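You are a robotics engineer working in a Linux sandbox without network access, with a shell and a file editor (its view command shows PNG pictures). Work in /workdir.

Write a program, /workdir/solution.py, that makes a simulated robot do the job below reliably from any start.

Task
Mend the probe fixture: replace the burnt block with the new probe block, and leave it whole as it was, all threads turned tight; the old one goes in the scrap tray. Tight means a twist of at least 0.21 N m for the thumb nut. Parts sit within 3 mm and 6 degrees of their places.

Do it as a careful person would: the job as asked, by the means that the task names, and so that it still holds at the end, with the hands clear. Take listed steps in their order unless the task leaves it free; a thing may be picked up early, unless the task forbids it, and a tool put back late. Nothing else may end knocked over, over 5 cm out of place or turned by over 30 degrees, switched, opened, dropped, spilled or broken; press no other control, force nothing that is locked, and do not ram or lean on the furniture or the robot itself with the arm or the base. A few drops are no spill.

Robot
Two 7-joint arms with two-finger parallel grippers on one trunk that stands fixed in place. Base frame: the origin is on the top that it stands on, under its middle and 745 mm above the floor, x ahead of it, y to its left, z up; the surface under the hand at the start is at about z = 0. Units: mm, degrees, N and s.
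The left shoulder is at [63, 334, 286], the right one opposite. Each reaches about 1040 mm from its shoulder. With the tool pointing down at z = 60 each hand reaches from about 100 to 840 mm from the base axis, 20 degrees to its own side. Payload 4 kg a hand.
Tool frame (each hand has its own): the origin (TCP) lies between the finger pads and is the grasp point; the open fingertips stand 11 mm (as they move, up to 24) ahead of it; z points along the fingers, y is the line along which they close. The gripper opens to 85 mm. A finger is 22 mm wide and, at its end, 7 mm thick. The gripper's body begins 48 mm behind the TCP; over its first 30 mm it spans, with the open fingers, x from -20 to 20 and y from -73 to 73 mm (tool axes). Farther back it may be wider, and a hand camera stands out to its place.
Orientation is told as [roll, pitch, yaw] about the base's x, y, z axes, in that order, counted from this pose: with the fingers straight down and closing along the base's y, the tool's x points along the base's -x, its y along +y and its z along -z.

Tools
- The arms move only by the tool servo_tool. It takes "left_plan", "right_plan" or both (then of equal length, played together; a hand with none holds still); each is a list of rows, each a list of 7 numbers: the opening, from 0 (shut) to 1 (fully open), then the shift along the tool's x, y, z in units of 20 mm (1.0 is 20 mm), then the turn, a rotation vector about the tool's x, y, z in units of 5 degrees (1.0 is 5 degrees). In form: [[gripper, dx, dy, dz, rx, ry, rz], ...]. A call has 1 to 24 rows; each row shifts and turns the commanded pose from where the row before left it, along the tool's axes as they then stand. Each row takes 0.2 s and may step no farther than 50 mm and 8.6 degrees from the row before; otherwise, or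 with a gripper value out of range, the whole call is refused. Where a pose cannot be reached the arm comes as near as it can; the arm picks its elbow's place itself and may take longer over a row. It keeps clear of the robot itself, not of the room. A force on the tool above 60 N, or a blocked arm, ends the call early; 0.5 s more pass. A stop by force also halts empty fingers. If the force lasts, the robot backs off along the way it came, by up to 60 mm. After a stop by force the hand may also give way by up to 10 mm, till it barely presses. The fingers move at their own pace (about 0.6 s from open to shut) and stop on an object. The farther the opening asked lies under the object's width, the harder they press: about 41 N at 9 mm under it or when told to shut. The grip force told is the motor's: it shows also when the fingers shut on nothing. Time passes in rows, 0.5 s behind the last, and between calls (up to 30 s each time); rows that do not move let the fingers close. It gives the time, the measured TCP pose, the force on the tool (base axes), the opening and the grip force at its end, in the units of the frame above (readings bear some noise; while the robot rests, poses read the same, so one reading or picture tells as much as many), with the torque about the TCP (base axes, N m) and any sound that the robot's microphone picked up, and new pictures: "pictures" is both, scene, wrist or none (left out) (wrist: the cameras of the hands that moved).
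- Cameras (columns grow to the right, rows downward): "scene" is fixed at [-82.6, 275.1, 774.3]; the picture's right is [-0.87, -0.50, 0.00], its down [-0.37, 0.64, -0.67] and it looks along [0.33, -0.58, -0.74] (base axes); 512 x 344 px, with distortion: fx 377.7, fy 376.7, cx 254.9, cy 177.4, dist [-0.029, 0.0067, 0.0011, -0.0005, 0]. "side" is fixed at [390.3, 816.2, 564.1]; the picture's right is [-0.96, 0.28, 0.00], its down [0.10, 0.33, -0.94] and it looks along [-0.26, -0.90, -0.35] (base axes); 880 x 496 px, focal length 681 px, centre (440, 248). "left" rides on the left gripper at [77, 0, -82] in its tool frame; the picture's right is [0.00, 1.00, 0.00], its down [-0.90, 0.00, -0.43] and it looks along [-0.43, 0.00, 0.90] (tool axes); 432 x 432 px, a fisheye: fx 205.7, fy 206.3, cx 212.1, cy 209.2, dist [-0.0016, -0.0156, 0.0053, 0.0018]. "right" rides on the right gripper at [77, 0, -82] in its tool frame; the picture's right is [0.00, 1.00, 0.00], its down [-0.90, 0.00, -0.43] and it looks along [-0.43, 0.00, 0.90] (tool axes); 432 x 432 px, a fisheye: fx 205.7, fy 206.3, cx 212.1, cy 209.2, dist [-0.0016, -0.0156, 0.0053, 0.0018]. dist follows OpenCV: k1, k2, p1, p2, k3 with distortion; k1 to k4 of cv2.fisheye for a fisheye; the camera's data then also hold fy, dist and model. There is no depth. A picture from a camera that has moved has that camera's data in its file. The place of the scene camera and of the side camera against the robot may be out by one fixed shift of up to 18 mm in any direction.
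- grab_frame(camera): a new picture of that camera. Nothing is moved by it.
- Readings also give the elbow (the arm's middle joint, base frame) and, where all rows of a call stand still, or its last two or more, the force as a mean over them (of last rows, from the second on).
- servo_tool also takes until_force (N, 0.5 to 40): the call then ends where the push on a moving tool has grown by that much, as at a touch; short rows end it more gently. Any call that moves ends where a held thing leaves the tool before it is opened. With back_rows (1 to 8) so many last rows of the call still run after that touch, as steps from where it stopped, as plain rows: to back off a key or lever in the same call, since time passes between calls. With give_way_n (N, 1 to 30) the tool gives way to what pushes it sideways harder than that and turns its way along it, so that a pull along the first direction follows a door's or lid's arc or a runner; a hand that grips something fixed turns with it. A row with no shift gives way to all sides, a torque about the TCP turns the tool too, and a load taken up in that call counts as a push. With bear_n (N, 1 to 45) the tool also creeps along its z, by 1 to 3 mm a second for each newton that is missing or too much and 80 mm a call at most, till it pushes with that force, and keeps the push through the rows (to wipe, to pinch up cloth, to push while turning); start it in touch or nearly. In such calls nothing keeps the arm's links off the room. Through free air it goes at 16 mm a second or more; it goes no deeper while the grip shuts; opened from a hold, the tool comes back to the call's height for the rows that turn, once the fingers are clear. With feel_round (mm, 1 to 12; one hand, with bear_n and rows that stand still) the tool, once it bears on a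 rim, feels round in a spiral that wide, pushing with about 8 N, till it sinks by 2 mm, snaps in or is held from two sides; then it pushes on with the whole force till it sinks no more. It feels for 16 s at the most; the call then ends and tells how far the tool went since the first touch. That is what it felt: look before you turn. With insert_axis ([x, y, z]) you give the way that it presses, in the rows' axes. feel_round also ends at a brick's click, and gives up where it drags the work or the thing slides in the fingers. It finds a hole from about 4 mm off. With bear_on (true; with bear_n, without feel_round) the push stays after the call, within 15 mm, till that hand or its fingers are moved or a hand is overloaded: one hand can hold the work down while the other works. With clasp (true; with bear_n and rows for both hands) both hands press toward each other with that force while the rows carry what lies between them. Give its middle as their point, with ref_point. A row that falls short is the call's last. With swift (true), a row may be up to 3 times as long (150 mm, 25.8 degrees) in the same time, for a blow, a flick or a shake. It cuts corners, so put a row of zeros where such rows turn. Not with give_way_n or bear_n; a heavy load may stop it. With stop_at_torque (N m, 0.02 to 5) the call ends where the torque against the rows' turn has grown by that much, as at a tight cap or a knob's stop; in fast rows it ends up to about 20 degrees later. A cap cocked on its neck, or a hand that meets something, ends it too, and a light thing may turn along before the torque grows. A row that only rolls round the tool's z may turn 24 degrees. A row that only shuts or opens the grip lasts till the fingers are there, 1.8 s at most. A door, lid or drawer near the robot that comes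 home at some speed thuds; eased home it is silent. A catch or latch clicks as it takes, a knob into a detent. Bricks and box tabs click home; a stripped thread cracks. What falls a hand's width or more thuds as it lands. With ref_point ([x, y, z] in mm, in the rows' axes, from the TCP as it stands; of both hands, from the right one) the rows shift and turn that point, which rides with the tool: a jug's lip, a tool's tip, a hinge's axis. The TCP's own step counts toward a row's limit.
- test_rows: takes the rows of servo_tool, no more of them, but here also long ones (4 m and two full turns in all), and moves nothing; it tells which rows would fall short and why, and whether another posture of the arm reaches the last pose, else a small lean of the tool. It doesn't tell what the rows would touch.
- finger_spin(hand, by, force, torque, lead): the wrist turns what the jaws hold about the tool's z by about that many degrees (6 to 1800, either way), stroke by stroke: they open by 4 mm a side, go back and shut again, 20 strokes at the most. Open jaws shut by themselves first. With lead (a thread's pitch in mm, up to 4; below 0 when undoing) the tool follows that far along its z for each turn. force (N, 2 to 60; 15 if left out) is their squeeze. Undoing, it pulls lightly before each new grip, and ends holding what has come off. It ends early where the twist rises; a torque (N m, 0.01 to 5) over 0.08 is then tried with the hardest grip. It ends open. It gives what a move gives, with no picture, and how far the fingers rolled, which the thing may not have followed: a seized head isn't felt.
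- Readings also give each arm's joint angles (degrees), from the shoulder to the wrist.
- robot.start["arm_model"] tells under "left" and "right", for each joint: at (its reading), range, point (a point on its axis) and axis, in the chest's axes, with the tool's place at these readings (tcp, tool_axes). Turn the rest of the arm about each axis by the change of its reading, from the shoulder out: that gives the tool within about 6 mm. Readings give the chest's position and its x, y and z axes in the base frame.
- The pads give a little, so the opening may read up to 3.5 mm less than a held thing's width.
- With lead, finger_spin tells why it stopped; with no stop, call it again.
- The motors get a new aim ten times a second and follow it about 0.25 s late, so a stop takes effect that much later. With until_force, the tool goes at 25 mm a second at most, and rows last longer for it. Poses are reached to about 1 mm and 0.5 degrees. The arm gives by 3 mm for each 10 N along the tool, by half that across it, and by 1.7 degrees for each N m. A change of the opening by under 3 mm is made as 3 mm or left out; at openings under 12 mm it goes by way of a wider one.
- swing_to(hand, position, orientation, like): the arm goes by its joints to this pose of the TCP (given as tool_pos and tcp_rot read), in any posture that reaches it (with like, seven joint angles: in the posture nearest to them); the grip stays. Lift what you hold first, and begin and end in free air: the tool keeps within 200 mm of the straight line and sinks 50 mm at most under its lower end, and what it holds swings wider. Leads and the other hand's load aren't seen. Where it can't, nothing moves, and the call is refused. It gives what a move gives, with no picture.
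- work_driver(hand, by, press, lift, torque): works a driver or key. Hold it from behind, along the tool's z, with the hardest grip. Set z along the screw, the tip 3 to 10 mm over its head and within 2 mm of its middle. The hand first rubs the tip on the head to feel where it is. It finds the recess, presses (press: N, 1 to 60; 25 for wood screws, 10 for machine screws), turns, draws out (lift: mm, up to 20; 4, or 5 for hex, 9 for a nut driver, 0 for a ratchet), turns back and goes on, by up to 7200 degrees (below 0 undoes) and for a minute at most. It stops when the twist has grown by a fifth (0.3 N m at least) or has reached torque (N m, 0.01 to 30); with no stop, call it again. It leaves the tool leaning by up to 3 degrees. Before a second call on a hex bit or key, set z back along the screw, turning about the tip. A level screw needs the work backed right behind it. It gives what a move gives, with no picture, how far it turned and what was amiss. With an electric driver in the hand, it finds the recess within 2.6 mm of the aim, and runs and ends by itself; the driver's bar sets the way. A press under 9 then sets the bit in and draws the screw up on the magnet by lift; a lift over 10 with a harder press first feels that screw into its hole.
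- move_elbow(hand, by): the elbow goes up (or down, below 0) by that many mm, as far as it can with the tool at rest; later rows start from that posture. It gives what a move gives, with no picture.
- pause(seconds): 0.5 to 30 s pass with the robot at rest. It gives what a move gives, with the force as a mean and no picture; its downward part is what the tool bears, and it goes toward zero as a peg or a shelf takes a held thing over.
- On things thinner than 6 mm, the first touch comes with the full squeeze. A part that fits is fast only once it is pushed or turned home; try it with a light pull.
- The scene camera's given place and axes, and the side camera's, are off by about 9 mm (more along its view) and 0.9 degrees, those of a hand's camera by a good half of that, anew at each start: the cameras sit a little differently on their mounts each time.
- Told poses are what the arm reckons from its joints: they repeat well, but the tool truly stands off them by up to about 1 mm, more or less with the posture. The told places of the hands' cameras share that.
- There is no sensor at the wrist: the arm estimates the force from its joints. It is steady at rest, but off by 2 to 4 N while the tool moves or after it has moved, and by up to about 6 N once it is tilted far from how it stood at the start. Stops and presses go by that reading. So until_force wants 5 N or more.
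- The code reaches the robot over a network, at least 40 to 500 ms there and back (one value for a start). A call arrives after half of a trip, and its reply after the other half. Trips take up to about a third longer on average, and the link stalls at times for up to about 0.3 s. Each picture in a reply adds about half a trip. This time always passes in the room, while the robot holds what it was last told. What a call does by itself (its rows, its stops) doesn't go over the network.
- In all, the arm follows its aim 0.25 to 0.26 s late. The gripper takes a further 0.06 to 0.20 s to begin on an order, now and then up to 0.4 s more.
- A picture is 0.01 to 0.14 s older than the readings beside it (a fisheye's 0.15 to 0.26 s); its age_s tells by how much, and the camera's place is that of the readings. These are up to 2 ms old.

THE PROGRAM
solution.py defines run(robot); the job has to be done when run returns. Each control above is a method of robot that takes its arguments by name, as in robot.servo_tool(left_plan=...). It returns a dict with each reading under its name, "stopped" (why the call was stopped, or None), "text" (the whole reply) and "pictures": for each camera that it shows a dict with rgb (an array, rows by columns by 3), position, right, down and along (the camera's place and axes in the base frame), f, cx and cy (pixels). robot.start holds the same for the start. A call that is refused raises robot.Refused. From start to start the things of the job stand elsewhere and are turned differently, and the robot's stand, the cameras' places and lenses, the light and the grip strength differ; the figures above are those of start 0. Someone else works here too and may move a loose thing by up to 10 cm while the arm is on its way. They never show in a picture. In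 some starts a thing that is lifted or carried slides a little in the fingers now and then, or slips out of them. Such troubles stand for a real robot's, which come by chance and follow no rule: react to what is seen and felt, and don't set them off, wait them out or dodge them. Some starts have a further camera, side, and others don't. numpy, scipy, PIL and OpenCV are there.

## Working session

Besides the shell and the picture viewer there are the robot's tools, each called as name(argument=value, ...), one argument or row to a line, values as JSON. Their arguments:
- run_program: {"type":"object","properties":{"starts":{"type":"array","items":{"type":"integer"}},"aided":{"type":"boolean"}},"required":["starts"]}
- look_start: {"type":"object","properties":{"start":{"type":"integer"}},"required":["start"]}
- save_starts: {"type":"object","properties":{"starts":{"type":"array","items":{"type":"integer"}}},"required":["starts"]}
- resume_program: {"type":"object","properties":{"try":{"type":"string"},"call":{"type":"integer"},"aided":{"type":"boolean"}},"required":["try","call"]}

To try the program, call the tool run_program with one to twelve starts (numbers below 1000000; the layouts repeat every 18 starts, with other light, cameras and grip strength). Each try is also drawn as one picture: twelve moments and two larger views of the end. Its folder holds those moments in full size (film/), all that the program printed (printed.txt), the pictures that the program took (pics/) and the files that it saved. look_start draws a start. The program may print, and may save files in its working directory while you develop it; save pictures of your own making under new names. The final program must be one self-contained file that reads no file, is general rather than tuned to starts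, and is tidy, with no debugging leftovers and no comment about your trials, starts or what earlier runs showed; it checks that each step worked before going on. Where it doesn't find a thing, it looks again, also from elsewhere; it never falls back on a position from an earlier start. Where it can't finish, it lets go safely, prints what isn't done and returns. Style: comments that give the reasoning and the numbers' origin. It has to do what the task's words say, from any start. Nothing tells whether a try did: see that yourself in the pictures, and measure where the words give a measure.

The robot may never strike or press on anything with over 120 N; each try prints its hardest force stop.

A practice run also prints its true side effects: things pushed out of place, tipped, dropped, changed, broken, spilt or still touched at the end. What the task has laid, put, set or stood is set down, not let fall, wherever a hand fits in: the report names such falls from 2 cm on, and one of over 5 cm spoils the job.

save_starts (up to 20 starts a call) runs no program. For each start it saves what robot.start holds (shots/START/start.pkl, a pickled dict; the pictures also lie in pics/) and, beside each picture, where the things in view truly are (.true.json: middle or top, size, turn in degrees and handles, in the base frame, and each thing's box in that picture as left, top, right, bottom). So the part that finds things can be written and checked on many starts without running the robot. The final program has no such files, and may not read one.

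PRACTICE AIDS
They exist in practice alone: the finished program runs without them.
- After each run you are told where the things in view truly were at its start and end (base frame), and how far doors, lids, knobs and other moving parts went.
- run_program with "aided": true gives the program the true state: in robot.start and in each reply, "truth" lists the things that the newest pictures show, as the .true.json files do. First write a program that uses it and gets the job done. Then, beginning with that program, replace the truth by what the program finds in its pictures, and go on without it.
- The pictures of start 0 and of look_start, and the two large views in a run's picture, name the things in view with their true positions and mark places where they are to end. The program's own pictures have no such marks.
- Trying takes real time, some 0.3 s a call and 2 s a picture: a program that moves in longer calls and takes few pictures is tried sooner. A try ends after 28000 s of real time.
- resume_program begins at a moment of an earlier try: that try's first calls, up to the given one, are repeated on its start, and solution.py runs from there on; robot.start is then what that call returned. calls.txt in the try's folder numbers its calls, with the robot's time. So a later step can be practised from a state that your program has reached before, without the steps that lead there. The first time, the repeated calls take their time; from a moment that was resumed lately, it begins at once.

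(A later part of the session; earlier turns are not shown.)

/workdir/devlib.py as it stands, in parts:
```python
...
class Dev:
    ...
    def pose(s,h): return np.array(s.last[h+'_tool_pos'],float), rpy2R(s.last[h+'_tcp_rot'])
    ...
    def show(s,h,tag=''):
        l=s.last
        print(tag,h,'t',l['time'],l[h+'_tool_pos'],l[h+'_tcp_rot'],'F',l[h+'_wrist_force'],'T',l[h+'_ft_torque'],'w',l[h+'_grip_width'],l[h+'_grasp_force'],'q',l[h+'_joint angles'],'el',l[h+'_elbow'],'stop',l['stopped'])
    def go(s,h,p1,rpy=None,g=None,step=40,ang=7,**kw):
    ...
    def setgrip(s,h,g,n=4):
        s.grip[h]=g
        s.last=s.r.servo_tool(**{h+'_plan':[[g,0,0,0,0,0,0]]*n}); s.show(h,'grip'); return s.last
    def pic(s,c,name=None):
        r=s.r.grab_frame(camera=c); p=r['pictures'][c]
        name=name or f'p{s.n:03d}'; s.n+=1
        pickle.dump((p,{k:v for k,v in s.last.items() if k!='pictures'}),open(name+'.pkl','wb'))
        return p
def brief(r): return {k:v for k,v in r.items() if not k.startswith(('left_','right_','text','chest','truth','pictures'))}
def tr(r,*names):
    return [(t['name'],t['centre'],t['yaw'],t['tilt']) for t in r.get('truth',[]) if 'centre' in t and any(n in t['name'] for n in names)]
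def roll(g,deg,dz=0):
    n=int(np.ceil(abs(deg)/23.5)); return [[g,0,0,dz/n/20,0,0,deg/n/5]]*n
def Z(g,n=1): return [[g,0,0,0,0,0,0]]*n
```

View /workdir/pics/a.png

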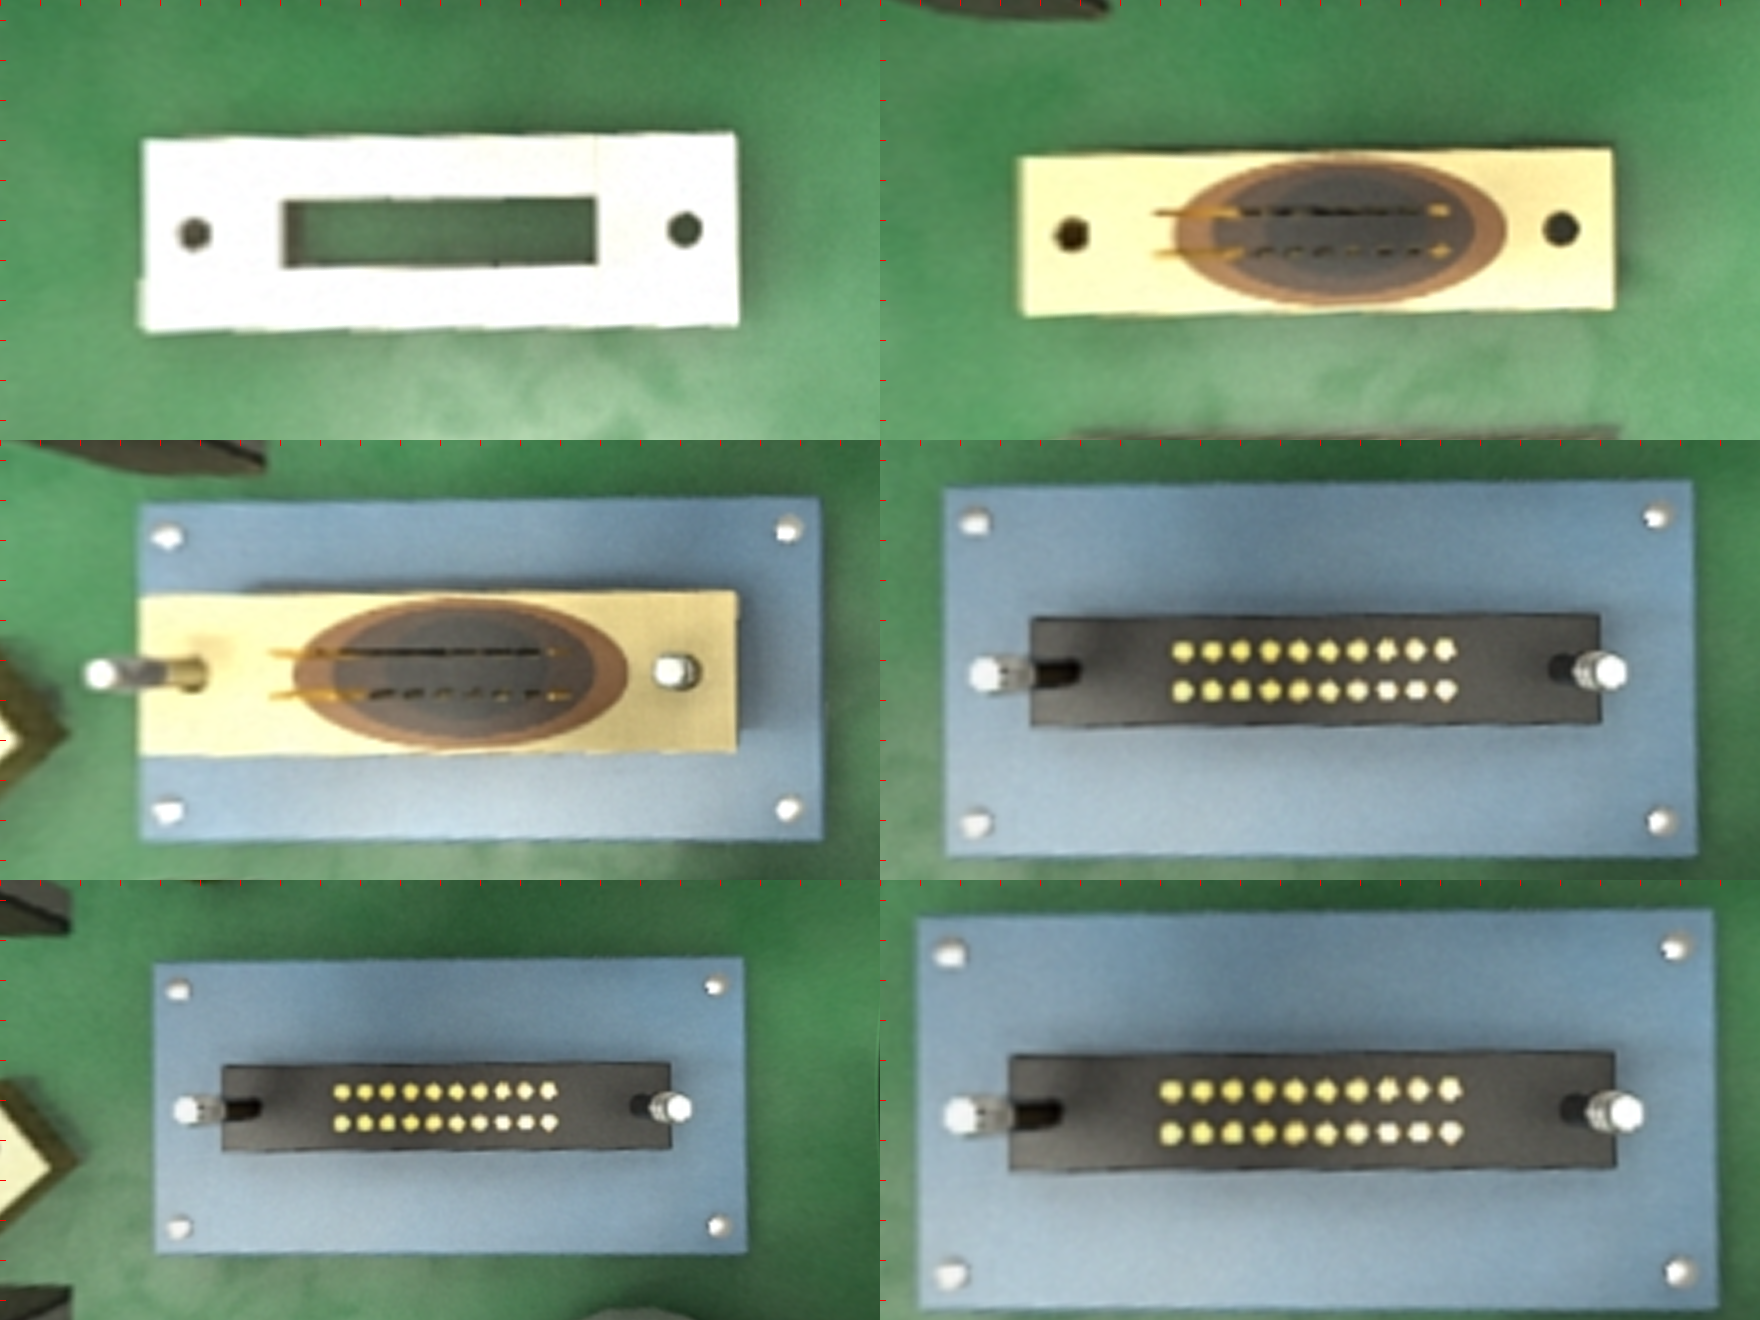

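resume_program(
  try="007_start0",
  call=150,
  aided=true,
)

```text
start 0: the program ran to its end; ended at 388 s after 87 calls; force stops 0; side effects: pf nut is still touched; picture: runs/008_start0/film.png
truly, at the start (base frame, mm): probe block middle [124.0, -62.0, 15.0], turned -50.0 degrees; guide plate middle [177.0, -265.0, 45.0], turned -90.0 degrees; thumb nut middle [177.0, -203.0, 58.0], turned -90.0 degrees; thumb nut middle [177.0, -327.0, 58.0], turned -90.0 degrees; burnt block middle [177.0, -265.0, 39.0], turned -90.0 degrees; scrap tray top [133.0, -581.0, 4.0], turned -98.0 degrees; leaflet middle [453.0, -293.0, 133.0], turned -104.0 degrees; small probe carton middle [547.0, 155.0, 50.0], turned -86.0 degrees; small pin carton middle [537.0, -765.0, 50.0], turned -89.0 degrees; scrap tray middle [133.0, -581.0, 20.0], turned -98.0 degrees
truly, at the end (base frame, mm): probe block middle [177.0, -265.0, 39.0], turned -90.0 degrees; guide plate middle [177.0, -265.0, 45.0], turned -90.0 degrees; thumb nut middle [177.0, -204.0, 83.0], turned 97.0 degrees; thumb nut middle [271.0, -179.0, 8.0], turned -104.0 degrees; burnt block middle [310.0, 59.0, 15.0], turned -90.0 degrees; scrap tray top [133.0, -581.0, 4.0], turned -98.0 degrees; scrap tray middle [133.0, -581.0, 20.0], turned -98.0 degrees; leaflet middle [453.0, -293.0, 133.0], turned -104.0 degrees
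0.2, 0.2, 90.2] F [0.5, -2.3, 0.8] T [-0.29, 0.24, -0.02] w 48.0 41.0 q [60.3, 59.5, -42.2, 67.1, 39.3, 66.8, -12.9] el [244.0, 20.0, 503.0] stop None
go left t 374.0 [176.8, -262.1, 92.1] [-0.3, -0.1, 90.2] F [2.0, -0.4, -2.2] T [-0.02, 0.36, -0.19] w 48.0 40.5 q [60.4, 58.2, -42.6, 66.2, 38.3, 69.1, -12.2] el [242.1, 23.9, 511.0] stop None
== offset 0 0 0
go left t 374.7 [177.8, -265.9, 92.0] [0.2, 0.1, 89.7] F [2.1, -1.1, -1.0] T [0.16, 0.29, -0.09] w 48.0 40.7 q [60.2, 58.7, -42.9, 65.3, 38.2, 69.2, -11.2] el [242.8, 24.1, 507.9] stop None
go left t 376.3 [177.0, -264.8, 85.2] [0.2, 0.1, 89.7] F [0.6, -1.2, 0.8] T [0.15, 0.1, -0.09] w 48.0 40.0 q [60.3, 59.0, -42.5, 66.0, 38.3, 68.3, -11.5] el [243.9, 21.9, 507.1] stop stopped in row 5 (left hand): the force on the tool changed by as much as was asked; the commanded pose now lies on the row's line, as far along as the tool got
[('guide plate', [177.0, -266.0, 67.0], -90.0, 0)]
rest left t 377.3 [177.2, -265.0, 86.0] [0.2, 0.1, 89.7] F [0.4, -0.4, 0.6] T [0.21, 0.09, -0.1] w 48.0 40.8 q [60.3, 58.9, -42.5, 65.9, 38.2, 68.5, -11.4] el [243.0, 21.9, 507.1] stop None
grip left t 378.3 [177.4, -265.6, 85.8] [0.2, 0.1, 89.7] F [0.9, -1.3, 1.0] T [0.15, 0.1, -0.12] w 68.0 0.1 q [60.4, 59.0, -42.5, 65.6, 38.2, 68.6, -11.3] el [243.0, 22.3, 506.0] stop None
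go left t 379.1 [177.3, -264.3, 120.4] [0.2, 0.1, 89.7] F [-3.6, -1.3, -0.7] T [0.21, -0.48, -0.05] w 68.0 0.1 q [60.3, 56.5, -43.2, 64.0, 36.6, 72.1, -10.2] el [239.1, 30.9, 522.0] stop None
go left t 382.3 [270.6, -100.4, 120.9] [0.1, 0.1, -179.8] F [-2.8, -0.6, -1.5] T [-0.05, -0.53, -0.06] w 43.2 0.0 q [48.8, 37.0, -23.6, 95.0, 17.9, 51.6, -79.5] el [230.2, 144.9, 623.0] stop None
go left t 383.6 [271.2, -99.8, 25.0] [0.0, 0.1, 180.0] F [-1.2, -2.3, 0.9] T [0.18, -0.18, -0.03] w 43.2 0.0 q [51.1, 46.3, -19.8, 99.1, 23.2, 38.6, -83.6] el [254.1, 98.1, 578.0] stop None
grip left t 384.8 [270.8, -99.8, 24.3] [0.0, 0.1, -180.0] F [-2.3, -2.2, -0.8] T [0.24, -0.37, -0.01] w 29.2 29.1 q [51.2, 46.3, -19.7, 99.2, 23.2, 38.5, -83.7] el [254.1, 98.1, 578.0] stop None
go left t 385.7 [271.5, -100.1, 100.3] [0.1, 0.1, 180.0] F [0.5, -1.4, -0.7] T [0.18, 0.06, -0.06] w 29.2 29.0 q [49.1, 38.8, -22.9, 96.2, 19.1, 48.8, -80.1] el [236.0, 136.0, 615.0] stop None
go left t 387.9 [177.5, -203.7, 99.5] [-0.1, 0.4, -124.7] F [0.4, -0.7, -1.9] T [-0.03, 0.2, -0.02] w 29.2 29.5 q [73.3, 44.2, -7.5, 81.1, 6.6, 55.5, -137.8] el [149.0, 51.0, 587.8] stop None
68.79839849472046
```

```bash
cd /workdir; cat runs/008_start0/printed.txt | sed -e 's/ stop None//; s/thumb nut//g; s/ q \[.*\] el \[[^]]*\]//; s/ left t [0-9.]*//; s/stop stopped in row.*/STOP/' | cut -c1-150
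```

```text
go [176.5, -149.4, 130.5] [0.0, 0.2, 130.2] F [0.9, -0.6, 0.7] T [0.12, 0.05, -0.14] w 59.2 0.1
go [124.1, -62.2, 120.8] [0.1, 0.3, 130.4] F [1.8, -0.5, 1.0] T [-0.08, 0.24, 0.13] w 59.2 0.0
go [123.8, -61.3, 24.4] [0.0, 0.0, 130.3] F [-0.6, -1.0, -0.3] T [-0.04, -0.07, -0.03] w 59.2 0.1
grip [123.8, -61.2, 24.4] [0.1, -0.1, 130.3] F [-0.5, -0.4, -0.5] T [-0.1, -0.07, -0.02] w 40.0 40.8
go [124.2, -61.9, 99.7] [0.1, -0.1, 130.4] F [-0.1, -2.0, -3.4] T [0.33, 0.1, -0.02] w 40.0 40.9
go [176.2, -265.2, 100.1] [0.3, -0.2, 89.8] F [0.0, -1.1, -2.3] T [0.11, -0.1, 0.0] w 40.0 41.2
[('probe block', [176.0, -266.0, 91.0], -90.0, 0)]
== offset 0 0 0
go [177.0, -265.8, 93.7] [-0.1, 0.5, 90.2] F [0.1, -1.0, -0.9] T [0.07, 0.01, -0.01] w 40.0 40.9
go [177.4, -265.1, 75.1] [0.0, 0.1, 90.1] F [-0.5, -0.9, -0.2] T [0.11, -0.01, -0.07] w 40.0 40.7 STOP
[('probe block', [178.0, -266.0, 66.0], -90.0, 0)]
rest [177.5, -265.1, 74.9] [0.0, 0.0, 90.0] F [-0.9, 1.5, -0.5] T [0.15, 0.01, -0.17] w 40.0 41.0
go [177.3, -266.2, 92.5] [-0.1, 0.2, 90.1] F [-1.7, -0.9, -1.3] T [-0.02, -0.3, -0.03] w 40.0 40.4
== offset 1.5 0 0
go [178.7, -263.8, 93.2] [0.0, 0.2, 90.1] F [-1.6, -2.2, -2.1] T [0.16, -0.29, -0.06] w 40.0 41.0
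go [177.8, -264.6, 74.5] [0.2, 0.0, 90.0] F [-3.6, -1.1, 1.3] T [0.13, -0.35, -0.06] w 40.0 41.1 STOP
[('probe block', [178.0, -265.0, 65.0], -90.0, 0)]
rest [177.8, -264.2, 74.5] [0.3, 0.0, 90.0] F [-4.8, -2.6, 0.1] T [0.09, -0.31, 0.02] w 40.0 41.1
go [178.9, -264.4, 93.1] [-0.4, 0.0, 90.0] F [0.2, 0.0, -1.4] T [-0.19, -0.07, 0.02] w 40.0 41.2
== offset 2.5 0 0
go [178.8, -265.5, 92.5] [0.1, 0.3, 90.0] F [-1.5, 0.1, -1.2] T [-0.21, -0.3, 0.03] w 40.0 40.9
go [178.8, -265.8, 87.5] [0.1, 0.1, 90.0] F [-1.4, -0.2, 3.3] T [0.3, -0.39, 0.02] w 40.0 41.3 STOP
[('probe block', [179.0, -266.0, 78.0], -90.0, 0)]
rest [178.8, -266.0, 87.6] [0.1, 0.1, 90.0] F [0.4, -1.0, -0.4] T [-0.05, -0.14, 0.04] w 40.0 40.8
go [178.9, -264.9, 92.7] [0.1, 0.0, 90.0] F [-0.1, -1.9, -2.1] T [0.21, -0.11, -0.05] w 40.0 40.8
== offset 0 1.5 0
go [177.0, -263.5, 92.6] [0.0, 0.0, 90.0] F [-0.7, -1.9, -1.2] T [0.21, -0.15, -0.04] w 40.0 40.6
go [176.9, -264.5, 48.3] [0.1, 0.1, 90.0] F [-1.7, 0.5, -1.0] T [-0.24, -0.18, 0.09] w 40.0 40.9 STOP
[('probe block', [177.0, -265.0, 39.0], -90.0, 0)]
rest [176.7, -264.1, 48.3] [0.1, 0.1, 89.9] F [-1.8, -0.2, -1.7] T [-0.15, -0.28, 0.08] w 40.0 40.0
go [177.3, -263.4, 92.8] [0.1, 0.0, 90.0] F [-1.7, -0.2, -3.3] T [-0.06, -0.22, -0.1] w 40.0 40.7
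== offset 0 2.5 0
go [176.9, -262.7, 92.5] [0.0, 0.0, 90.0] F [-1.6, -1.3, -3.0] T [0.16, -0.21, -0.07] w 40.0 41.0
go [176.8, -263.6, 74.3] [0.1, 0.2, 90.0] F [0.0, -1.0, 0.5] T [-0.05, 0.11, 0.0] w 40.0 40.5 STOP
[('probe block', [177.0, -264.0, 65.0], -90.0, 0)]
rest [176.7, -263.6, 74.3] [0.0, 0.2, 90.0] F [0.9, -3.7, -0.9] T [-0.04, 0.12, -0.01] w 40.0 40.2
go [177.1, -262.6, 92.5] [0.1, -0.1, 90.0] F [0.3, -1.9, -0.2] T [0.03, 0.19, 0.02] w 40.0 40.5
== offset 0 -2.5 0
go [176.4, -267.1, 93.4] [0.1, -0.1, 90.0] F [0.6, -0.3, 0.2] T [-0.16, 0.17, -0.1] w 40.0 40.3
go [176.7, -268.6, 87.5] [0.1, 0.1, 90.0] F [0.4, -1.6, 1.4] T [0.02, 0.0, 0.04] w 40.0 40.5 STOP
[('probe block', [177.0, -269.0, 78.0], -90.0, 0)]
rest [176.7, -268.5, 87.5] [0.1, 0.1, 90.0] F [0.3, -1.9, 0.6] T [0.04, 0.0, 0.02] w 40.0 40.7
go [176.5, -267.6, 92.8] [0.1, -0.1, 90.0] F [-0.7, -1.5, 0.0] T [0.07, -0.08, -0.04] w 40.0 41.1
== offset 0 0 2
go [177.8, -264.9, 93.5] [-0.2, 0.5, 92.0] F [-0.5, -2.1, -0.3] T [0.24, -0.13, -0.1] w 40.0 40.9
go [177.8, -265.1, 87.1] [-0.2, 0.5, 91.9] F [-1.5, -1.5, 3.9] T [0.13, -0.23, -0.08] w 40.0 40.8 STOP
[('probe block', [178.0, -266.0, 78.0], -88.0, 0)]
rest [177.8, -265.1, 87.1] [-0.2, 0.5, 91.9] F [-1.1, -1.5, 4.2] T [0.14, -0.18, -0.08] w 40.0 41.2
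go [176.8, -265.7, 92.9] [-0.2, 0.4, 92.0] F [0.5, -0.8, 0.7] T [-0.05, 0.07, -0.09] w 40.0 40.8
== offset 4 0 0
go [181.7, -263.9, 92.2] [0.2, -0.3, 90.1] F [-0.5, -1.8, 1.5] T [0.05, -0.02, -0.01] w 40.0 40.2
go [181.1, -265.3, 87.3] [0.2, 0.1, 90.1] F [-0.8, -3.6, -0.4] T [0.43, -0.14, -0.02] w 40.0 40.7 STOP
[('probe block', [181.0, -266.0, 78.0], -90.0, 0)]
rest [182.1, -264.4, 87.3] [0.2, 0.2, 90.1] F [0.2, -1.4, 3.0] T [0.64, -0.07, -0.09] w 40.0 40.7
go [181.6, -264.3, 92.7] [0.2, 0.1, 90.1] F [0.7, -0.7, -1.7] T [0.03, 0.03, -0.09] w 40.0 41.1
== offset 0 0 0
go [176.9, -264.7, 93.7] [-0.3, -0.2, 90.1] F [0.1, 0.3, -1.7] T [-0.09, -0.09, -0.05] w 40.0 41.2
go [176.4, -264.9, 73.8] [-0.2, -0.2, 90.1] F [-0.8, -0.7, -1.4] T [0.0, -0.12, 0.08] w 40.0 40.4 STOP
[('probe block', [177.0, -266.0, 65.0], -90.0, 0)]
rest [176.8, -265.1, 74.5] [-0.2, -0.1, 90.1] F [-0.8, -0.9, -1.8] T [0.01, -0.1, 0.09] w 40.0 40.6
grip [176.9, -265.2, 74.7] [-0.3, -0.1, 90.1] F [-0.7, -0.6, -0.4] T [-0.03, -0.07, 0.09] w 59.2 0.0
go [176.7, -265.2, 119.4] [-0.2, -0.1, 90.1] F [-1.3, -0.9, -0.7] T [0.0, -0.25, 0.08] w 59.2 0.1
go [232.7, 60.2, 120.6] [0.2, 0.1, 89.6] F [0.5, -1.1, 0.9] T [0.01, 0.1, -0.06] w 68.4 0.1
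go [231.0, 60.1, 23.1] [0.4, -0.2, 89.6] F [0.8, -0.8, 0.0] T [-0.05, 0.07, 0.01] w 68.4 0.1
grip [230.8, 60.0, 23.5] [0.4, -0.2, 89.6] F [1.9, -0.2, 1.6] T [-0.19, 0.28, -0.05] w 48.0 40.5
go [231.0, 60.3, 99.5] [0.4, -0.2, 89.6] F [-0.7, -1.8, -2.2] T [0.04, -0.11, -0.1] w 48.0 40.6
go [178.7, -265.5, 99.6] [-0.1, -0.2, 89.6] F [0.1, -0.7, 0.8] T [0.16, 0.05, 0.07] w 48.0 41.2
== offset 0 0 0
go [177.0, -265.4, 92.8] [0.4, 0.0, 90.2] F [1.2, -2.8, 0.2] T [0.36, 0.18, 0.15] w 48.0 40.4
go [176.8, -264.7, 63.6] [0.4, 0.0, 90.1] F [-0.5, -0.3, -0.5] T [0.04, -0.19, 0.06] w 48.0 41.0 STOP
[('guide plate', [177.0, -266.0, 45.0], -89.0, 0)]
rest [176.8, -264.7, 63.6] [0.4, 0.0, 90.1] F [-0.1, -0.2, 0.2] T [0.19, -0.13, 0.03] w 48.0 40.8
go [176.3, -265.1, 92.5] [0.4, 0.1, 90.2] F [1.1, -1.4, -2.0] T [0.05, 0.07, -0.07] w 48.0 40.7
== offset 1.5 0 0
go [178.4, -264.8, 91.9] [0.0, -0.2, 90.1] F [0.2, -1.7, -0.2] T [0.12, -0.04, -0.07] w 48.0 40.5
go [178.5, -265.2, 86.7] [-0.1, 0.0, 90.2] F [0.3, -0.2, 0.9] T [-0.07, -0.15, -0.03] w 48.0 40.5 STOP
[('guide plate', [179.0, -266.0, 68.0], -89.0, 0)]
rest [178.6, -265.2, 86.8] [0.0, -0.1, 90.2] F [0.2, -0.5, 0.6] T [-0.04, -0.13, -0.05] w 48.0 41.0
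go [178.5, -265.2, 92.2] [0.0, -0.1, 90.1] F [0.0, -0.8, -0.3] T [0.03, -0.08, -0.06] w 48.0 40.9
== offset 2.5 0 0
go [179.3, -264.2, 91.7] [-0.3, 0.2, 89.6] F [-0.3, -1.8, -0.8] T [0.22, -0.11, 0.02] w 48.0 40.2
go [179.8, -265.2, 87.0] [-0.3, 0.0, 89.7] F [-0.2, -3.7, 0.0] T [0.37, -0.06, 0.01] w 48.0 40.8 STOP
[('guide plate', [180.0, -266.0, 68.0], -90.0, 1)]
rest [179.6, -265.2, 86.9] [-0.3, 0.0, 89.7] F [0.4, -2.1, 0.6] T [0.19, -0.02, 0.09] w 48.0 41.0
go [179.7, -265.0, 92.4] [-0.3, 0.0, 89.7] F [-0.9, -3.1, -1.1] T [0.38, -0.2, 0.04] w 48.0 40.5
== offset 0 1.5 0
go [177.2, -263.4, 91.4] [-0.3, 0.0, 90.2] F [-0.6, -2.4, -0.8] T [0.26, -0.09, 0.02] w 48.0 41.2
go [176.7, -263.6, 63.5] [0.2, 0.1, 90.1] F [-0.4, 0.0, -0.1] T [-0.21, -0.19, -0.02] w 48.0 40.9 STOP
[('guide plate', [177.0, -264.0, 45.0], -89.0, 0)]
rest [176.7, -263.6, 63.5] [0.2, 0.1, 90.2] F [-0.5, -0.5, -1.0] T [-0.1, -0.21, 0.04] w 48.0 40.7
go [176.7, -263.2, 92.6] [0.2, 0.2, 90.2] F [0.9, -1.8, -2.6] T [0.14, 0.12, -0.27] w 48.0 40.3
== offset 0 2.5 0
go [177.3, -263.0, 91.9] [-0.3, -0.1, 90.2] F [-0.2, -1.3, -0.9] T [0.08, 0.03, -0.15] w 48.0 41.1
go [177.2, -263.3, 73.9] [-0.2, 0.1, 90.2] F [1.0, 0.5, 1.7] T [-0.32, 0.3, -0.05] w 48.0 40.6 STOP
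[('guide plate', [177.0, -264.0, 55.0], -90.0, 1)]
rest [177.1, -263.3, 73.8] [-0.2, 0.2, 90.2] F [0.5, -2.3, 0.8] T [-0.29, 0.24, -0.02] w 48.0 41.0
go [176.8, -262.1, 92.1] [-0.3, -0.1, 90.2] F [2.0, -0.4, -2.2] T [-0.02, 0.36, -0.19] w 48.0 40.5
== offset 0 0 0
go [177.8, -265.9, 92.0] [0.2, 0.1, 89.7] F [2.1, -1.1, -1.0] T [0.16, 0.29, -0.09] w 48.0 40.7
go [177.0, -264.8, 85.2] [0.2, 0.1, 89.7] F [0.6, -1.2, 0.8] T [0.15, 0.1, -0.09] w 48.0 40.0 STOP
[('guide plate', [177.0, -266.0, 67.0], -90.0, 0)]
rest [177.2, -265.0, 86.0] [0.2, 0.1, 89.7] F [0.4, -0.4, 0.6] T [0.21, 0.09, -0.1] w 48.0 40.8
grip [177.4, -265.6, 85.8] [0.2, 0.1, 89.7] F [0.9, -1.3, 1.0] T [0.15, 0.1, -0.12] w 68.0 0.1
go [177.3, -264.3, 120.4] [0.2, 0.1, 89.7] F [-3.6, -1.3, -0.7] T [0.21, -0.48, -0.05] w 68.0 0.1
go [270.6, -100.4, 120.9] [0.1, 0.1, -179.8] F [-2.8, -0.6, -1.5] T [-0.05, -0.53, -0.06] w 43.2 0.0
go [271.2, -99.8, 25.0] [0.0, 0.1, 180.0] F [-1.2, -2.3, 0.9] T [0.18, -0.18, -0.03] w 43.2 0.0
grip [270.8, -99.8, 24.3] [0.0, 0.1, -180.0] F [-2.3, -2.2, -0.8] T [0.24, -0.37, -0.01] w 29.2 29.1
go [271.5, -100.1, 100.3] [0.1, 0.1, 180.0] F [0.5, -1.4, -0.7] T [0.18, 0.06, -0.06] w 29.2 29.0
go [177.5, -203.7, 99.5] [-0.1, 0.4, -124.7] F [0.4, -0.7, -1.9] T [-0.03, 0.2, -0.02] w 29.2 29.5
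68.79839849472046
```

```bash
cd /workdir; cat > solution.py <<'E'
import sys; sys.path.insert(0,'/workdir')
from devlib import *
def run(robot):
    d=Dev(robot); t0=time.time()
    h='left'; d.grip[h]=.25
    d.go(h,[177,-202.7,92]); p,R=d.pose(h)
    d.go(h,[p[0],p[1],72],step=2,until_force=6); print(tr(d.last,'nut'))
    d.last=robot.servo_tool(left_plan=[[.25,0,0,1/20,0,0,0]]+Z(.25,2)); d.show(h,'press'); print(tr(d.last,'nut'))
    for i in range(30):
        n=5 if i<17 else 22
        rows=[[.25,0,0,.38/n/20,0,0,110/n/5]]*n
        d.last=r=robot.servo_tool(left_plan=rows,stop_at_torque=.35); d.show(h,'turned %d'%i); print(tr(r,'nut')[:1])
        if r['stopped']:
            print(r['stopped'])
            d.last=robot.servo_tool(left_plan=Z(.25,3)); d.show(h,'rest');
            if i>=17: break
            d.setgrip(h,.47,1); d.go(h,d.pose(h)[0],[0,0,235]); d.setgrip(h,.25,1); continue
        d.last=robot.servo_tool(left_plan=Z(.47)+roll(.47,-110,-.38*(i>12))+Z(.25)); 
    for k in range(14):
        d.last=r=robot.servo_tool(left_plan=[[.25,0,0,0,0,0,2/5]]+Z(.25,3)); d.show(h,'more %d'%k); print(tr(r,'nut')[:1],brief(r))
    d.setgrip(h,.47,1); print(tr(d.last,'nut')[:1]); d.pic(h)
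    print(time.time()-t0)
E
python3 -c "
from PIL import Image
import glob
a=Image.open(sorted(glob.glob('runs/007_start0/pics/*side.png'))[-1]).crop((350,250,440,350)).resize((810,900),Image.LANCZOS)
b=Image.open('runs/007_start0/pics/183_left.png').crop((190,180,390,280)).resize((900,450),Image.LANCZOS)
W=Image.new('RGB',(1710,900));W.paste(a,(0,0));W.paste(b,(810,0));W.paste(Image.open('runs/007_start0/pics/163_left.png').crop((170,130,270,210)).resize((560,450),Image.LANCZOS),(810,450));W.save('pics/a.png')"
```

```text
(no output)
```

View /workdir/pics/a.png

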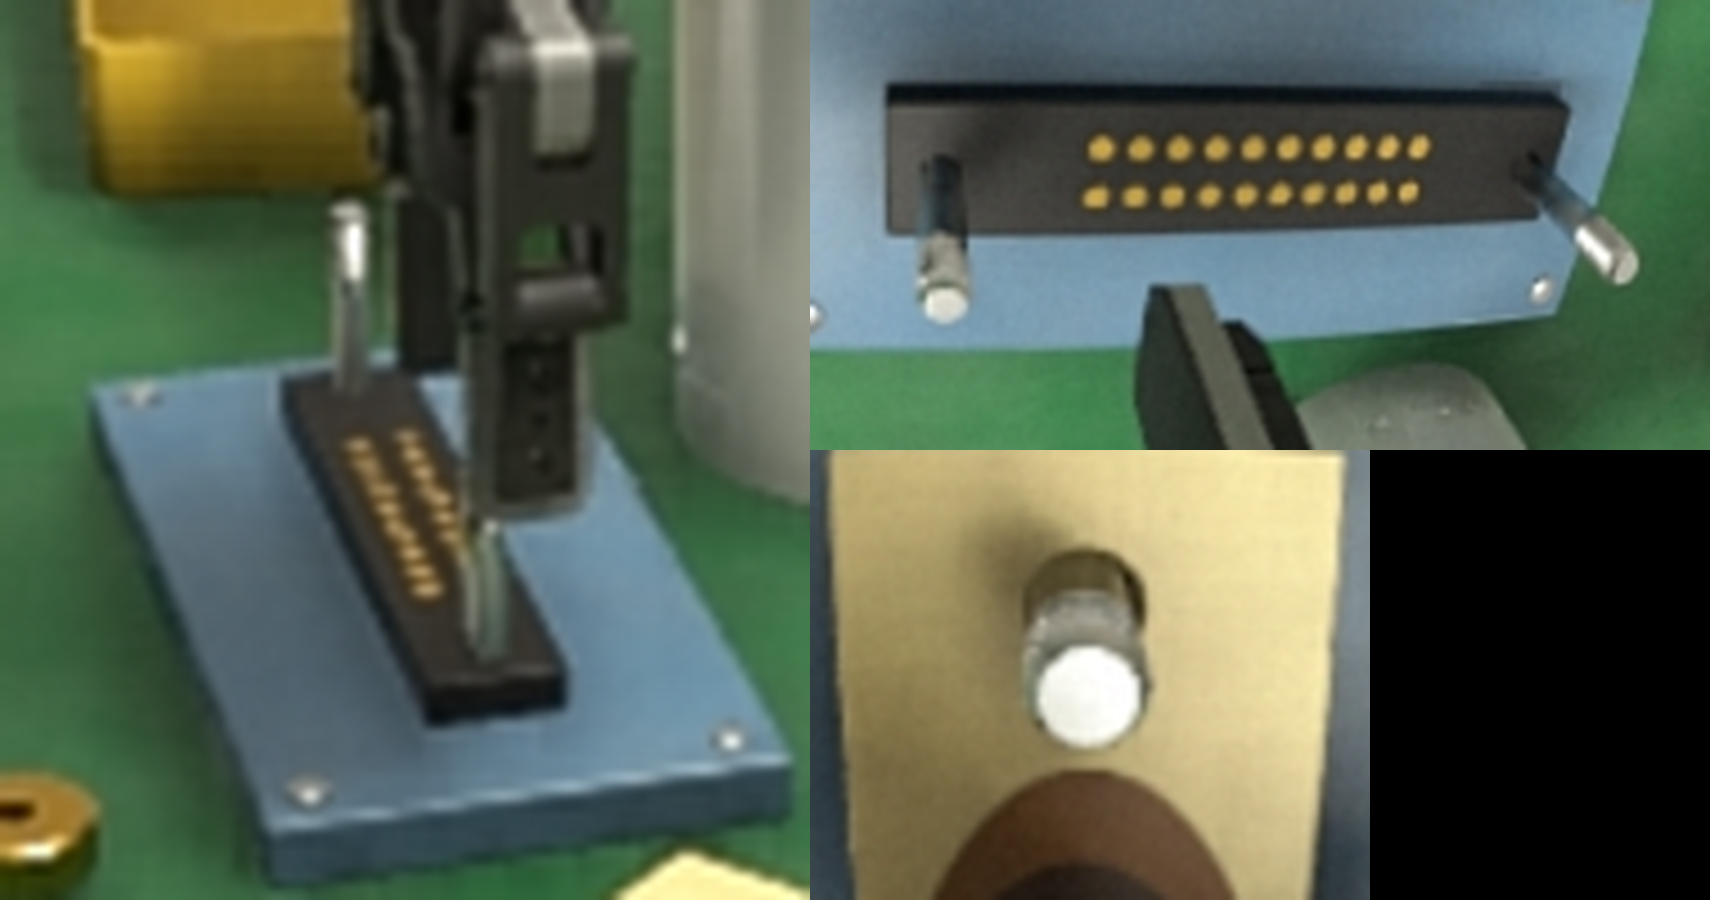

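resume_program(
  try="008_start0",
  call=237,
  aided=true,
)

```text
start 0: the program ran to its end; ended at 534 s after 61 calls; force stops 0; side effects: none; picture: runs/009_start0/film.png
truly, at the start (base frame, mm): probe block middle [124.0, -62.0, 15.0], turned -50.0 degrees; guide plate middle [177.0, -265.0, 45.0], turned -90.0 degrees; thumb nut middle [177.0, -203.0, 58.0], turned -90.0 degrees; thumb nut middle [177.0, -327.0, 58.0], turned -90.0 degrees; burnt block middle [177.0, -265.0, 39.0], turned -90.0 degrees; scrap tray top [133.0, -581.0, 4.0], turned -98.0 degrees; leaflet middle [453.0, -293.0, 133.0], turned -104.0 degrees; small probe carton middle [547.0, 155.0, 50.0], turned -86.0 degrees; small pin carton middle [537.0, -765.0, 50.0], turned -89.0 degrees; scrap tray middle [133.0, -581.0, 20.0], turned -98.0 degrees
truly, at the end (base frame, mm): probe block middle [178.0, -265.0, 39.0], turned -90.0 degrees; guide plate middle [178.0, -265.0, 45.0], turned -90.0 degrees; thumb nut middle [177.0, -203.0, 58.0], turned 13.0 degrees; thumb nut middle [271.0, -179.0, 8.0], turned -104.0 degrees; burnt block middle [310.0, 59.0, 15.0], turned -90.0 degrees; scrap tray top [133.0, -581.0, 4.0], turned -98.0 degrees; scrap tray middle [133.0, -581.0, 20.0], turned -98.0 degrees; leaflet middle [453.0, -293.0, 133.0], turned -104.0 degrees
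42.7] el [38.2, 16.0, 565.0] stop None
[('thumb nut', [177.0, -203.0, 58.0], 14.0, 0)] {'stopped': None, 'time': 523.5, "left joints allow a turn about the tool's z of": [280.0, -70.0]}
more 8 left t 524.8 [177.0, -203.0, 76.9] [-0.3, 0.3, 163.8] F [-0.8, -2.4, 1.1] T [0.13, -0.08, -0.09] w 30.0 32.7 q [94.8, 47.9, 30.7, 83.8, -26.8, 55.8, -41.1] el [39.9, 15.9, 565.1] stop None
[('thumb nut', [177.0, -203.0, 58.0], 13.0, 0)] {'stopped': None, 'time': 524.8, "left joints allow a turn about the tool's z of": [280.0, -70.0]}
more 9 left t 526.2 [176.9, -202.9, 76.8] [-0.3, 0.3, 161.5] F [-0.5, -0.8, 2.4] T [0.02, 0.11, 0.02] w 30.0 32.3 q [94.6, 47.8, 30.0, 83.8, -26.2, 55.6, -39.3] el [41.1, 17.0, 566.0] stop None
[('thumb nut', [177.0, -203.0, 58.0], 13.0, 0)] {'stopped': None, 'time': 526.2, "left joints allow a turn about the tool's z of": [270.0, -80.0]}
more 10 left t 527.6 [176.8, -202.9, 76.8] [-0.3, 0.3, 159.6] F [1.0, -0.4, 1.5] T [-0.45, 0.26, -0.09] w 30.0 31.8 q [94.3, 47.7, 29.5, 83.8, -25.7, 55.4, -37.7] el [43.0, 17.0, 567.0] stop None
[('thumb nut', [177.0, -203.0, 58.0], 13.0, 0)] {'stopped': None, 'time': 527.6, "left joints allow a turn about the tool's z of": [270.0, -80.0]}
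more 11 left t 529.7 [176.7, -202.9, 76.9] [-0.3, 0.3, 157.4] F [0.7, 0.1, 0.2] T [-0.13, 0.29, -0.1] w 29.6 32.0 q [94.0, 47.6, 28.9, 83.7, -25.2, 55.3, -35.9] el [44.1, 18.2, 566.9] stop None
[('thumb nut', [177.0, -203.0, 58.0], 13.0, 0)] {'stopped': None, 'time': 529.7, "left joints allow a turn about the tool's z of": [270.0, -80.0]}
more 12 left t 531.1 [176.8, -202.9, 76.9] [-0.3, 0.3, 155.5] F [0.8, -1.0, 0.4] T [-0.12, 0.09, -0.12] w 29.6 31.2 q [93.7, 47.5, 28.4, 83.8, -24.7, 55.1, -34.4] el [45.9, 18.1, 568.1] stop None
[('thumb nut', [177.0, -203.0, 58.0], 13.0, 0)] {'stopped': None, 'time': 531.1, "left joints allow a turn about the tool's z of": [270.0, -80.0]}
more 13 left t 532.5 [176.8, -202.9, 77.0] [-0.3, 0.3, 153.4] F [-0.2, -0.7, 0.2] T [-0.04, 0.17, -0.04] w 29.6 30.9 q [93.4, 47.3, 27.8, 83.7, -24.2, 55.0, -32.6] el [48.1, 18.8, 569.2] stop None
[('thumb nut', [177.0, -203.0, 58.0], 13.0, 0)] {'stopped': None, 'time': 532.5, "left joints allow a turn about the tool's z of": [270.0, -80.0]}
grip left t 534.2 [176.8, -202.8, 76.8] [-0.4, 0.3, 153.3] F [0.3, -0.6, -0.8] T [-0.1, 0.07, -0.14] w 39.6 0.1 q [93.4, 47.4, 27.8, 83.7, -24.2, 55.0, -32.6] el [48.1, 18.8, 569.2] stop None
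[('thumb nut', [177.0, -203.0, 58.0], 13.0, 0)]
104.46072578430176
```

```bash
cd /workdir; cat > cl.sh <<'E'
cat $1/printed.txt | sed -e 's/ stop None//; s/thumb nut//g; s/ q \[.*\] el \[[^]]*\]//; s/ left t [0-9.]*//; s/stop stopped in row.*/STOP/' | cut -c1-${2:-170}
E
sh cl.sh runs/009_start0 | awk '/^\[/{printf "%s\n",$0;next}{printf "%s ",$0}'
```

```text
go [176.8, -203.0, 92.0] [-0.1, 0.3, -124.8] F [-0.1, 0.2, 2.2] T [-0.11, 0.05, 0.06] w 29.2 29.2 go [177.1, -202.3, 81.8] [0.0, 0.3, -124.8] F [2.2, -2.8, -2.0] T [0.08, 0.09, -0.15] w 29.2 28.6 STOP [('', [177.0, -203.0, 65.0], 97.0, 0), ('', [271.0, -179.0, 8.0], -104.0, 0)]
press [176.7, -202.6, 82.6] [-0.1, 0.4, -124.8] F [2.3, -1.0, -0.1] T [0.23, 0.06, -0.12] w 29.2 29.3 [('', [177.0, -203.0, 66.0], 97.0, 0), ('', [271.0, -179.0, 8.0], -104.0, 0)]
turned 0 [177.2, -203.3, 81.7] [-0.2, -0.3, 125.0] F [2.4, -0.5, -3.3] T [-0.15, -0.14, -0.07] w 29.2 29.3 [('', [177.0, -203.0, 65.0], -12.0, 0)]
turned 1 [176.7, -202.6, 81.7] [-0.3, -0.2, 125.3] F [-0.2, 0.9, 2.7] T [0.02, -0.25, -0.02] w 29.6 29.5 [('', [177.0, -203.0, 65.0], -123.0, 0)]
turned 2 [176.4, -202.2, 80.8] [-0.2, 0.0, 125.4] F [-0.6, -2.2, -0.8] T [0.19, -0.24, -0.02] w 30.0 32.8 [('', [177.0, -203.0, 65.0], 127.0, 0)]
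turned 3 [176.3, -202.2, 80.7] [-0.3, -0.1, 125.3] F [-0.7, -1.0, 0.1] T [0.19, -0.13, -0.08] w 29.2 28.3 [('', [177.0, -203.0, 64.0], 18.0, 0)]
turned 4 [176.7, -202.6, 79.6] [-0.3, 0.1, 124.9] F [-2.3, 1.4, -0.9] T [-0.21, -0.47, -0.07] w 29.6 30.3 [('', [177.0, -203.0, 64.0], -93.0, 0)]
turned 5 [176.6, -202.5, 79.7] [-0.3, -0.1, 125.1] F [0.5, -1.6, 1.9] T [0.05, -0.04, -0.07] w 30.0 32.1 [('', [177.0, -203.0, 63.0], 157.0, 0)]
turned 6 [176.7, -202.6, 79.2] [-0.1, 0.0, 125.0] F [0.9, 0.1, 3.2] T [0.17, 0.1, -0.17] w 29.2 28.2 [('', [177.0, -203.0, 63.0], 48.0, 0)]
turned 7 [177.0, -203.1, 78.1] [-0.2, -0.1, 125.0] F [1.2, -2.3, 0.7] T [0.04, -0.09, -0.08] w 29.6 29.5 [('', [177.0, -203.0, 63.0], -64.0, 0)]
turned 8 [176.8, -202.9, 78.1] [-0.2, -0.1, 125.0] F [-0.3, -0.2, 0.4] T [0.15, -0.15, -0.28] w 30.0 32.9 [('', [177.0, -203.0, 62.0], -174.0, 0)]
turned 9 [176.8, -203.0, 77.3] [-0.1, -0.1, 124.9] F [0.4, -1.8, 0.1] T [0.3, -0.02, -0.01] w 29.2 28.2 [('', [177.0, -203.0, 62.0], 77.0, 0)]
turned 10 [176.8, -202.4, 76.7] [-0.2, 0.0, 125.4] F [0.5, -0.7, 1.6] T [0.06, -0.12, -0.02] w 29.6 29.6 [('', [177.0, -203.0, 61.0], -33.0, 0)]
turned 11 [176.8, -202.8, 76.4] [-0.2, -0.1, 125.1] F [-1.3, -2.7, -0.1] T [0.27, -0.11, 0.08] w 30.0 32.0 [('', [177.0, -203.0, 61.0], -143.0, 0)]
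turned 12 [176.6, -202.4, 75.7] [-0.2, -0.1, 125.4] F [-1.6, -0.8, 0.8] T [0.06, -0.37, -0.06] w 29.2 28.6 [('', [177.0, -203.0, 61.0], 108.0, 0)]
turned 13 [176.2, -202.3, 75.9] [-0.4, 0.1, 125.0] F [0.5, 1.6, 1.7] T [-0.08, -0.09, -0.03] w 29.6 29.5 [('', [177.0, -203.0, 60.0], -3.0, 0)]
turned 14 [176.6, -202.6, 75.8] [-0.3, -0.1, 125.0] F [0.5, 1.9, -0.7] T [-0.31, 0.14, -0.12] w 29.6 32.1 [('', [177.0, -203.0, 60.0], -112.0, 0)]
turned 15 [176.9, -202.8, 75.4] [-0.1, 0.1, 125.0] F [0.5, -3.5, -0.3] T [0.27, -0.1, 0.04] w 29.2 28.3 [('', [177.0, -203.0, 60.0], 138.0, 0)]
turned 16 [176.9, -202.9, 75.5] [-0.2, -0.1, 125.2] F [2.3, -0.7, -0.8] T [-0.1, 0.08, -0.13] w 29.6 30.0 [('', [177.0, -203.0, 59.0], 28.0, 0)]
turned 17 [177.0, -203.2, 75.7] [-0.2, 0.0, 125.2] F [4.0, -1.9, -0.1] T [-0.17, 0.17, -0.13] w 30.0 32.4 [('', [177.0, -203.0, 59.0], -82.0, 0)]
turned 18 [176.7, -203.0, 75.9] [-0.2, -0.1, 125.1] F [-2.0, 0.5, -0.9] T [-0.13, -0.26, 0.01] w 29.2 32.1 [('', [177.0, -203.0, 58.0], 169.0, 0)]
turned 19 [176.8, -203.3, 76.2] [-0.2, -0.2, 125.0] F [0.9, -2.7, 1.3] T [-0.05, -0.27, -0.07] w 29.6 30.2 [('', [177.0, -203.0, 58.0], 57.0, 0)]
turned 20 [176.4, -203.0, 77.4] [-0.1, 0.2, -179.0] F [-1.2, -1.8, 0.9] T [0.27, -0.09, -0.23] w 28.8 29.7 STOP [('', [177.0, -203.0, 58.0], 17.0, 0)]
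stopped in row 12 (left hand): the torque grew by the amount asked; the commanded pose is now the measured one rest [176.4, -203.0, 77.4] [-0.1, 0.1, -178.6] F [-0.8, -2.5, -0.1] T [0.05, -0.04, -0.13] w 28.8 29.9 more 0 [176.7, -202.9, 77.4] [-0.1, 0.2, 179.9] F [-1.0, -1.8, 1.7] T [0.19, -0.25, 0.19] w 29.2 29.8 [('', [177.0, -203.0, 58.0], 17.0, 0)] {'stopped': None, 'time': 513.9, "left joints allow a turn about the tool's z of": [290.0, -60.0]}
more 1 [176.6, -203.0, 77.4] [-0.1, 0.2, 177.9] F [0.3, -3.4, 0.8] T [0.26, -0.02, 0.14] w 29.2 30.3 [('', [177.0, -203.0, 58.0], 16.0, 0)] {'stopped': None, 'time': 515.2, "left joints allow a turn about the tool's z of": [290.0, -60.0]}
more 2 [176.8, -203.0, 77.3] [-0.2, 0.2, 175.7] F [-0.1, -2.3, 0.9] T [0.17, -0.14, 0.05] w 29.2 30.2 [('', [177.0, -203.0, 58.0], 15.0, 0)] {'stopped': None, 'time': 516.6, "left joints allow a turn about the tool's z of": [290.0, -60.0]}
more 3 [176.5, -203.0, 77.3] [-0.2, 0.2, 173.8] F [-0.2, -2.2, 0.3] T [0.2, -0.09, 0.09] w 29.6 30.9 [('', [177.0, -203.0, 58.0], 14.0, 0)] {'stopped': None, 'time': 518.0, "left joints allow a turn about the tool's z of": [290.0, -60.0]}
more 4 [176.3, -203.0, 77.2] [-0.2, 0.2, 171.6] F [-0.6, -0.4, -0.6] T [-0.24, 0.06, 0.18] w 29.6 31.5 [('', [177.0, -203.0, 58.0], 14.0, 0)] {'stopped': None, 'time': 519.4, "left joints allow a turn about the tool's z of": [280.0, -70.0]}
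more 5 [176.6, -203.0, 77.2] [-0.2, 0.2, 169.9] F [1.0, -2.3, -0.3] T [-0.13, 0.11, 0.07] w 29.6 32.3 [('', [177.0, -203.0, 58.0], 14.0, 0)] {'stopped': None, 'time': 520.7, "left joints allow a turn about the tool's z of": [280.0, -70.0]}
more 6 [176.4, -203.0, 77.1] [-0.3, 0.3, 167.8] F [-0.8, -0.5, 0.8] T [0.1, 0.01, 0.0] w 30.0 32.4 [('', [177.0, -203.0, 58.0], 14.0, 0)] {'stopped': None, 'time': 522.1, "left joints allow a turn about the tool's z of": [280.0, -70.0]}
more 7 [176.9, -202.9, 76.9] [-0.3, 0.3, 165.7] F [-0.4, -1.3, 0.9] T [0.14, 0.09, 0.0] w 30.0 32.2 [('', [177.0, -203.0, 58.0], 14.0, 0)] {'stopped': None, 'time': 523.5, "left joints allow a turn about the tool's z of": [280.0, -70.0]}
more 8 [177.0, -203.0, 76.9] [-0.3, 0.3, 163.8] F [-0.8, -2.4, 1.1] T [0.13, -0.08, -0.09] w 30.0 32.7 [('', [177.0, -203.0, 58.0], 13.0, 0)] {'stopped': None, 'time': 524.8, "left joints allow a turn about the tool's z of": [280.0, -70.0]}
more 9 [176.9, -202.9, 76.8] [-0.3, 0.3, 161.5] F [-0.5, -0.8, 2.4] T [0.02, 0.11, 0.02] w 30.0 32.3 [('', [177.0, -203.0, 58.0], 13.0, 0)] {'stopped': None, 'time': 526.2, "left joints allow a turn about the tool's z of": [270.0, -80.0]}
more 10 [176.8, -202.9, 76.8] [-0.3, 0.3, 159.6] F [1.0, -0.4, 1.5] T [-0.45, 0.26, -0.09] w 30.0 31.8 [('', [177.0, -203.0, 58.0], 13.0, 0)] {'stopped': None, 'time': 527.6, "left joints allow a turn about the tool's z of": [270.0, -80.0]}
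more 11 [176.7, -202.9, 76.9] [-0.3, 0.3, 157.4] F [0.7, 0.1, 0.2] T [-0.13, 0.29, -0.1] w 29.6 32.0 [('', [177.0, -203.0, 58.0], 13.0, 0)] {'stopped': None, 'time': 529.7, "left joints allow a turn about the tool's z of": [270.0, -80.0]}
more 12 [176.8, -202.9, 76.9] [-0.3, 0.3, 155.5] F [0.8, -1.0, 0.4] T [-0.12, 0.09, -0.12] w 29.6 31.2 [('', [177.0, -203.0, 58.0], 13.0, 0)] {'stopped': None, 'time': 531.1, "left joints allow a turn about the tool's z of": [270.0, -80.0]}
more 13 [176.8, -202.9, 77.0] [-0.3, 0.3, 153.4] F [-0.2, -0.7, 0.2] T [-0.04, 0.17, -0.04] w 29.6 30.9 [('', [177.0, -203.0, 58.0], 13.0, 0)] {'stopped': None, 'time': 532.5, "left joints allow a turn about the tool's z of": [270.0, -80.0]}
grip [176.8, -202.8, 76.8] [-0.4, 0.3, 153.3] F [0.3, -0.6, -0.8] T [-0.1, 0.07, -0.14] w 39.6 0.1 [('', [177.0, -203.0, 58.0], 13.0, 0)]
104.46072578430176 
```

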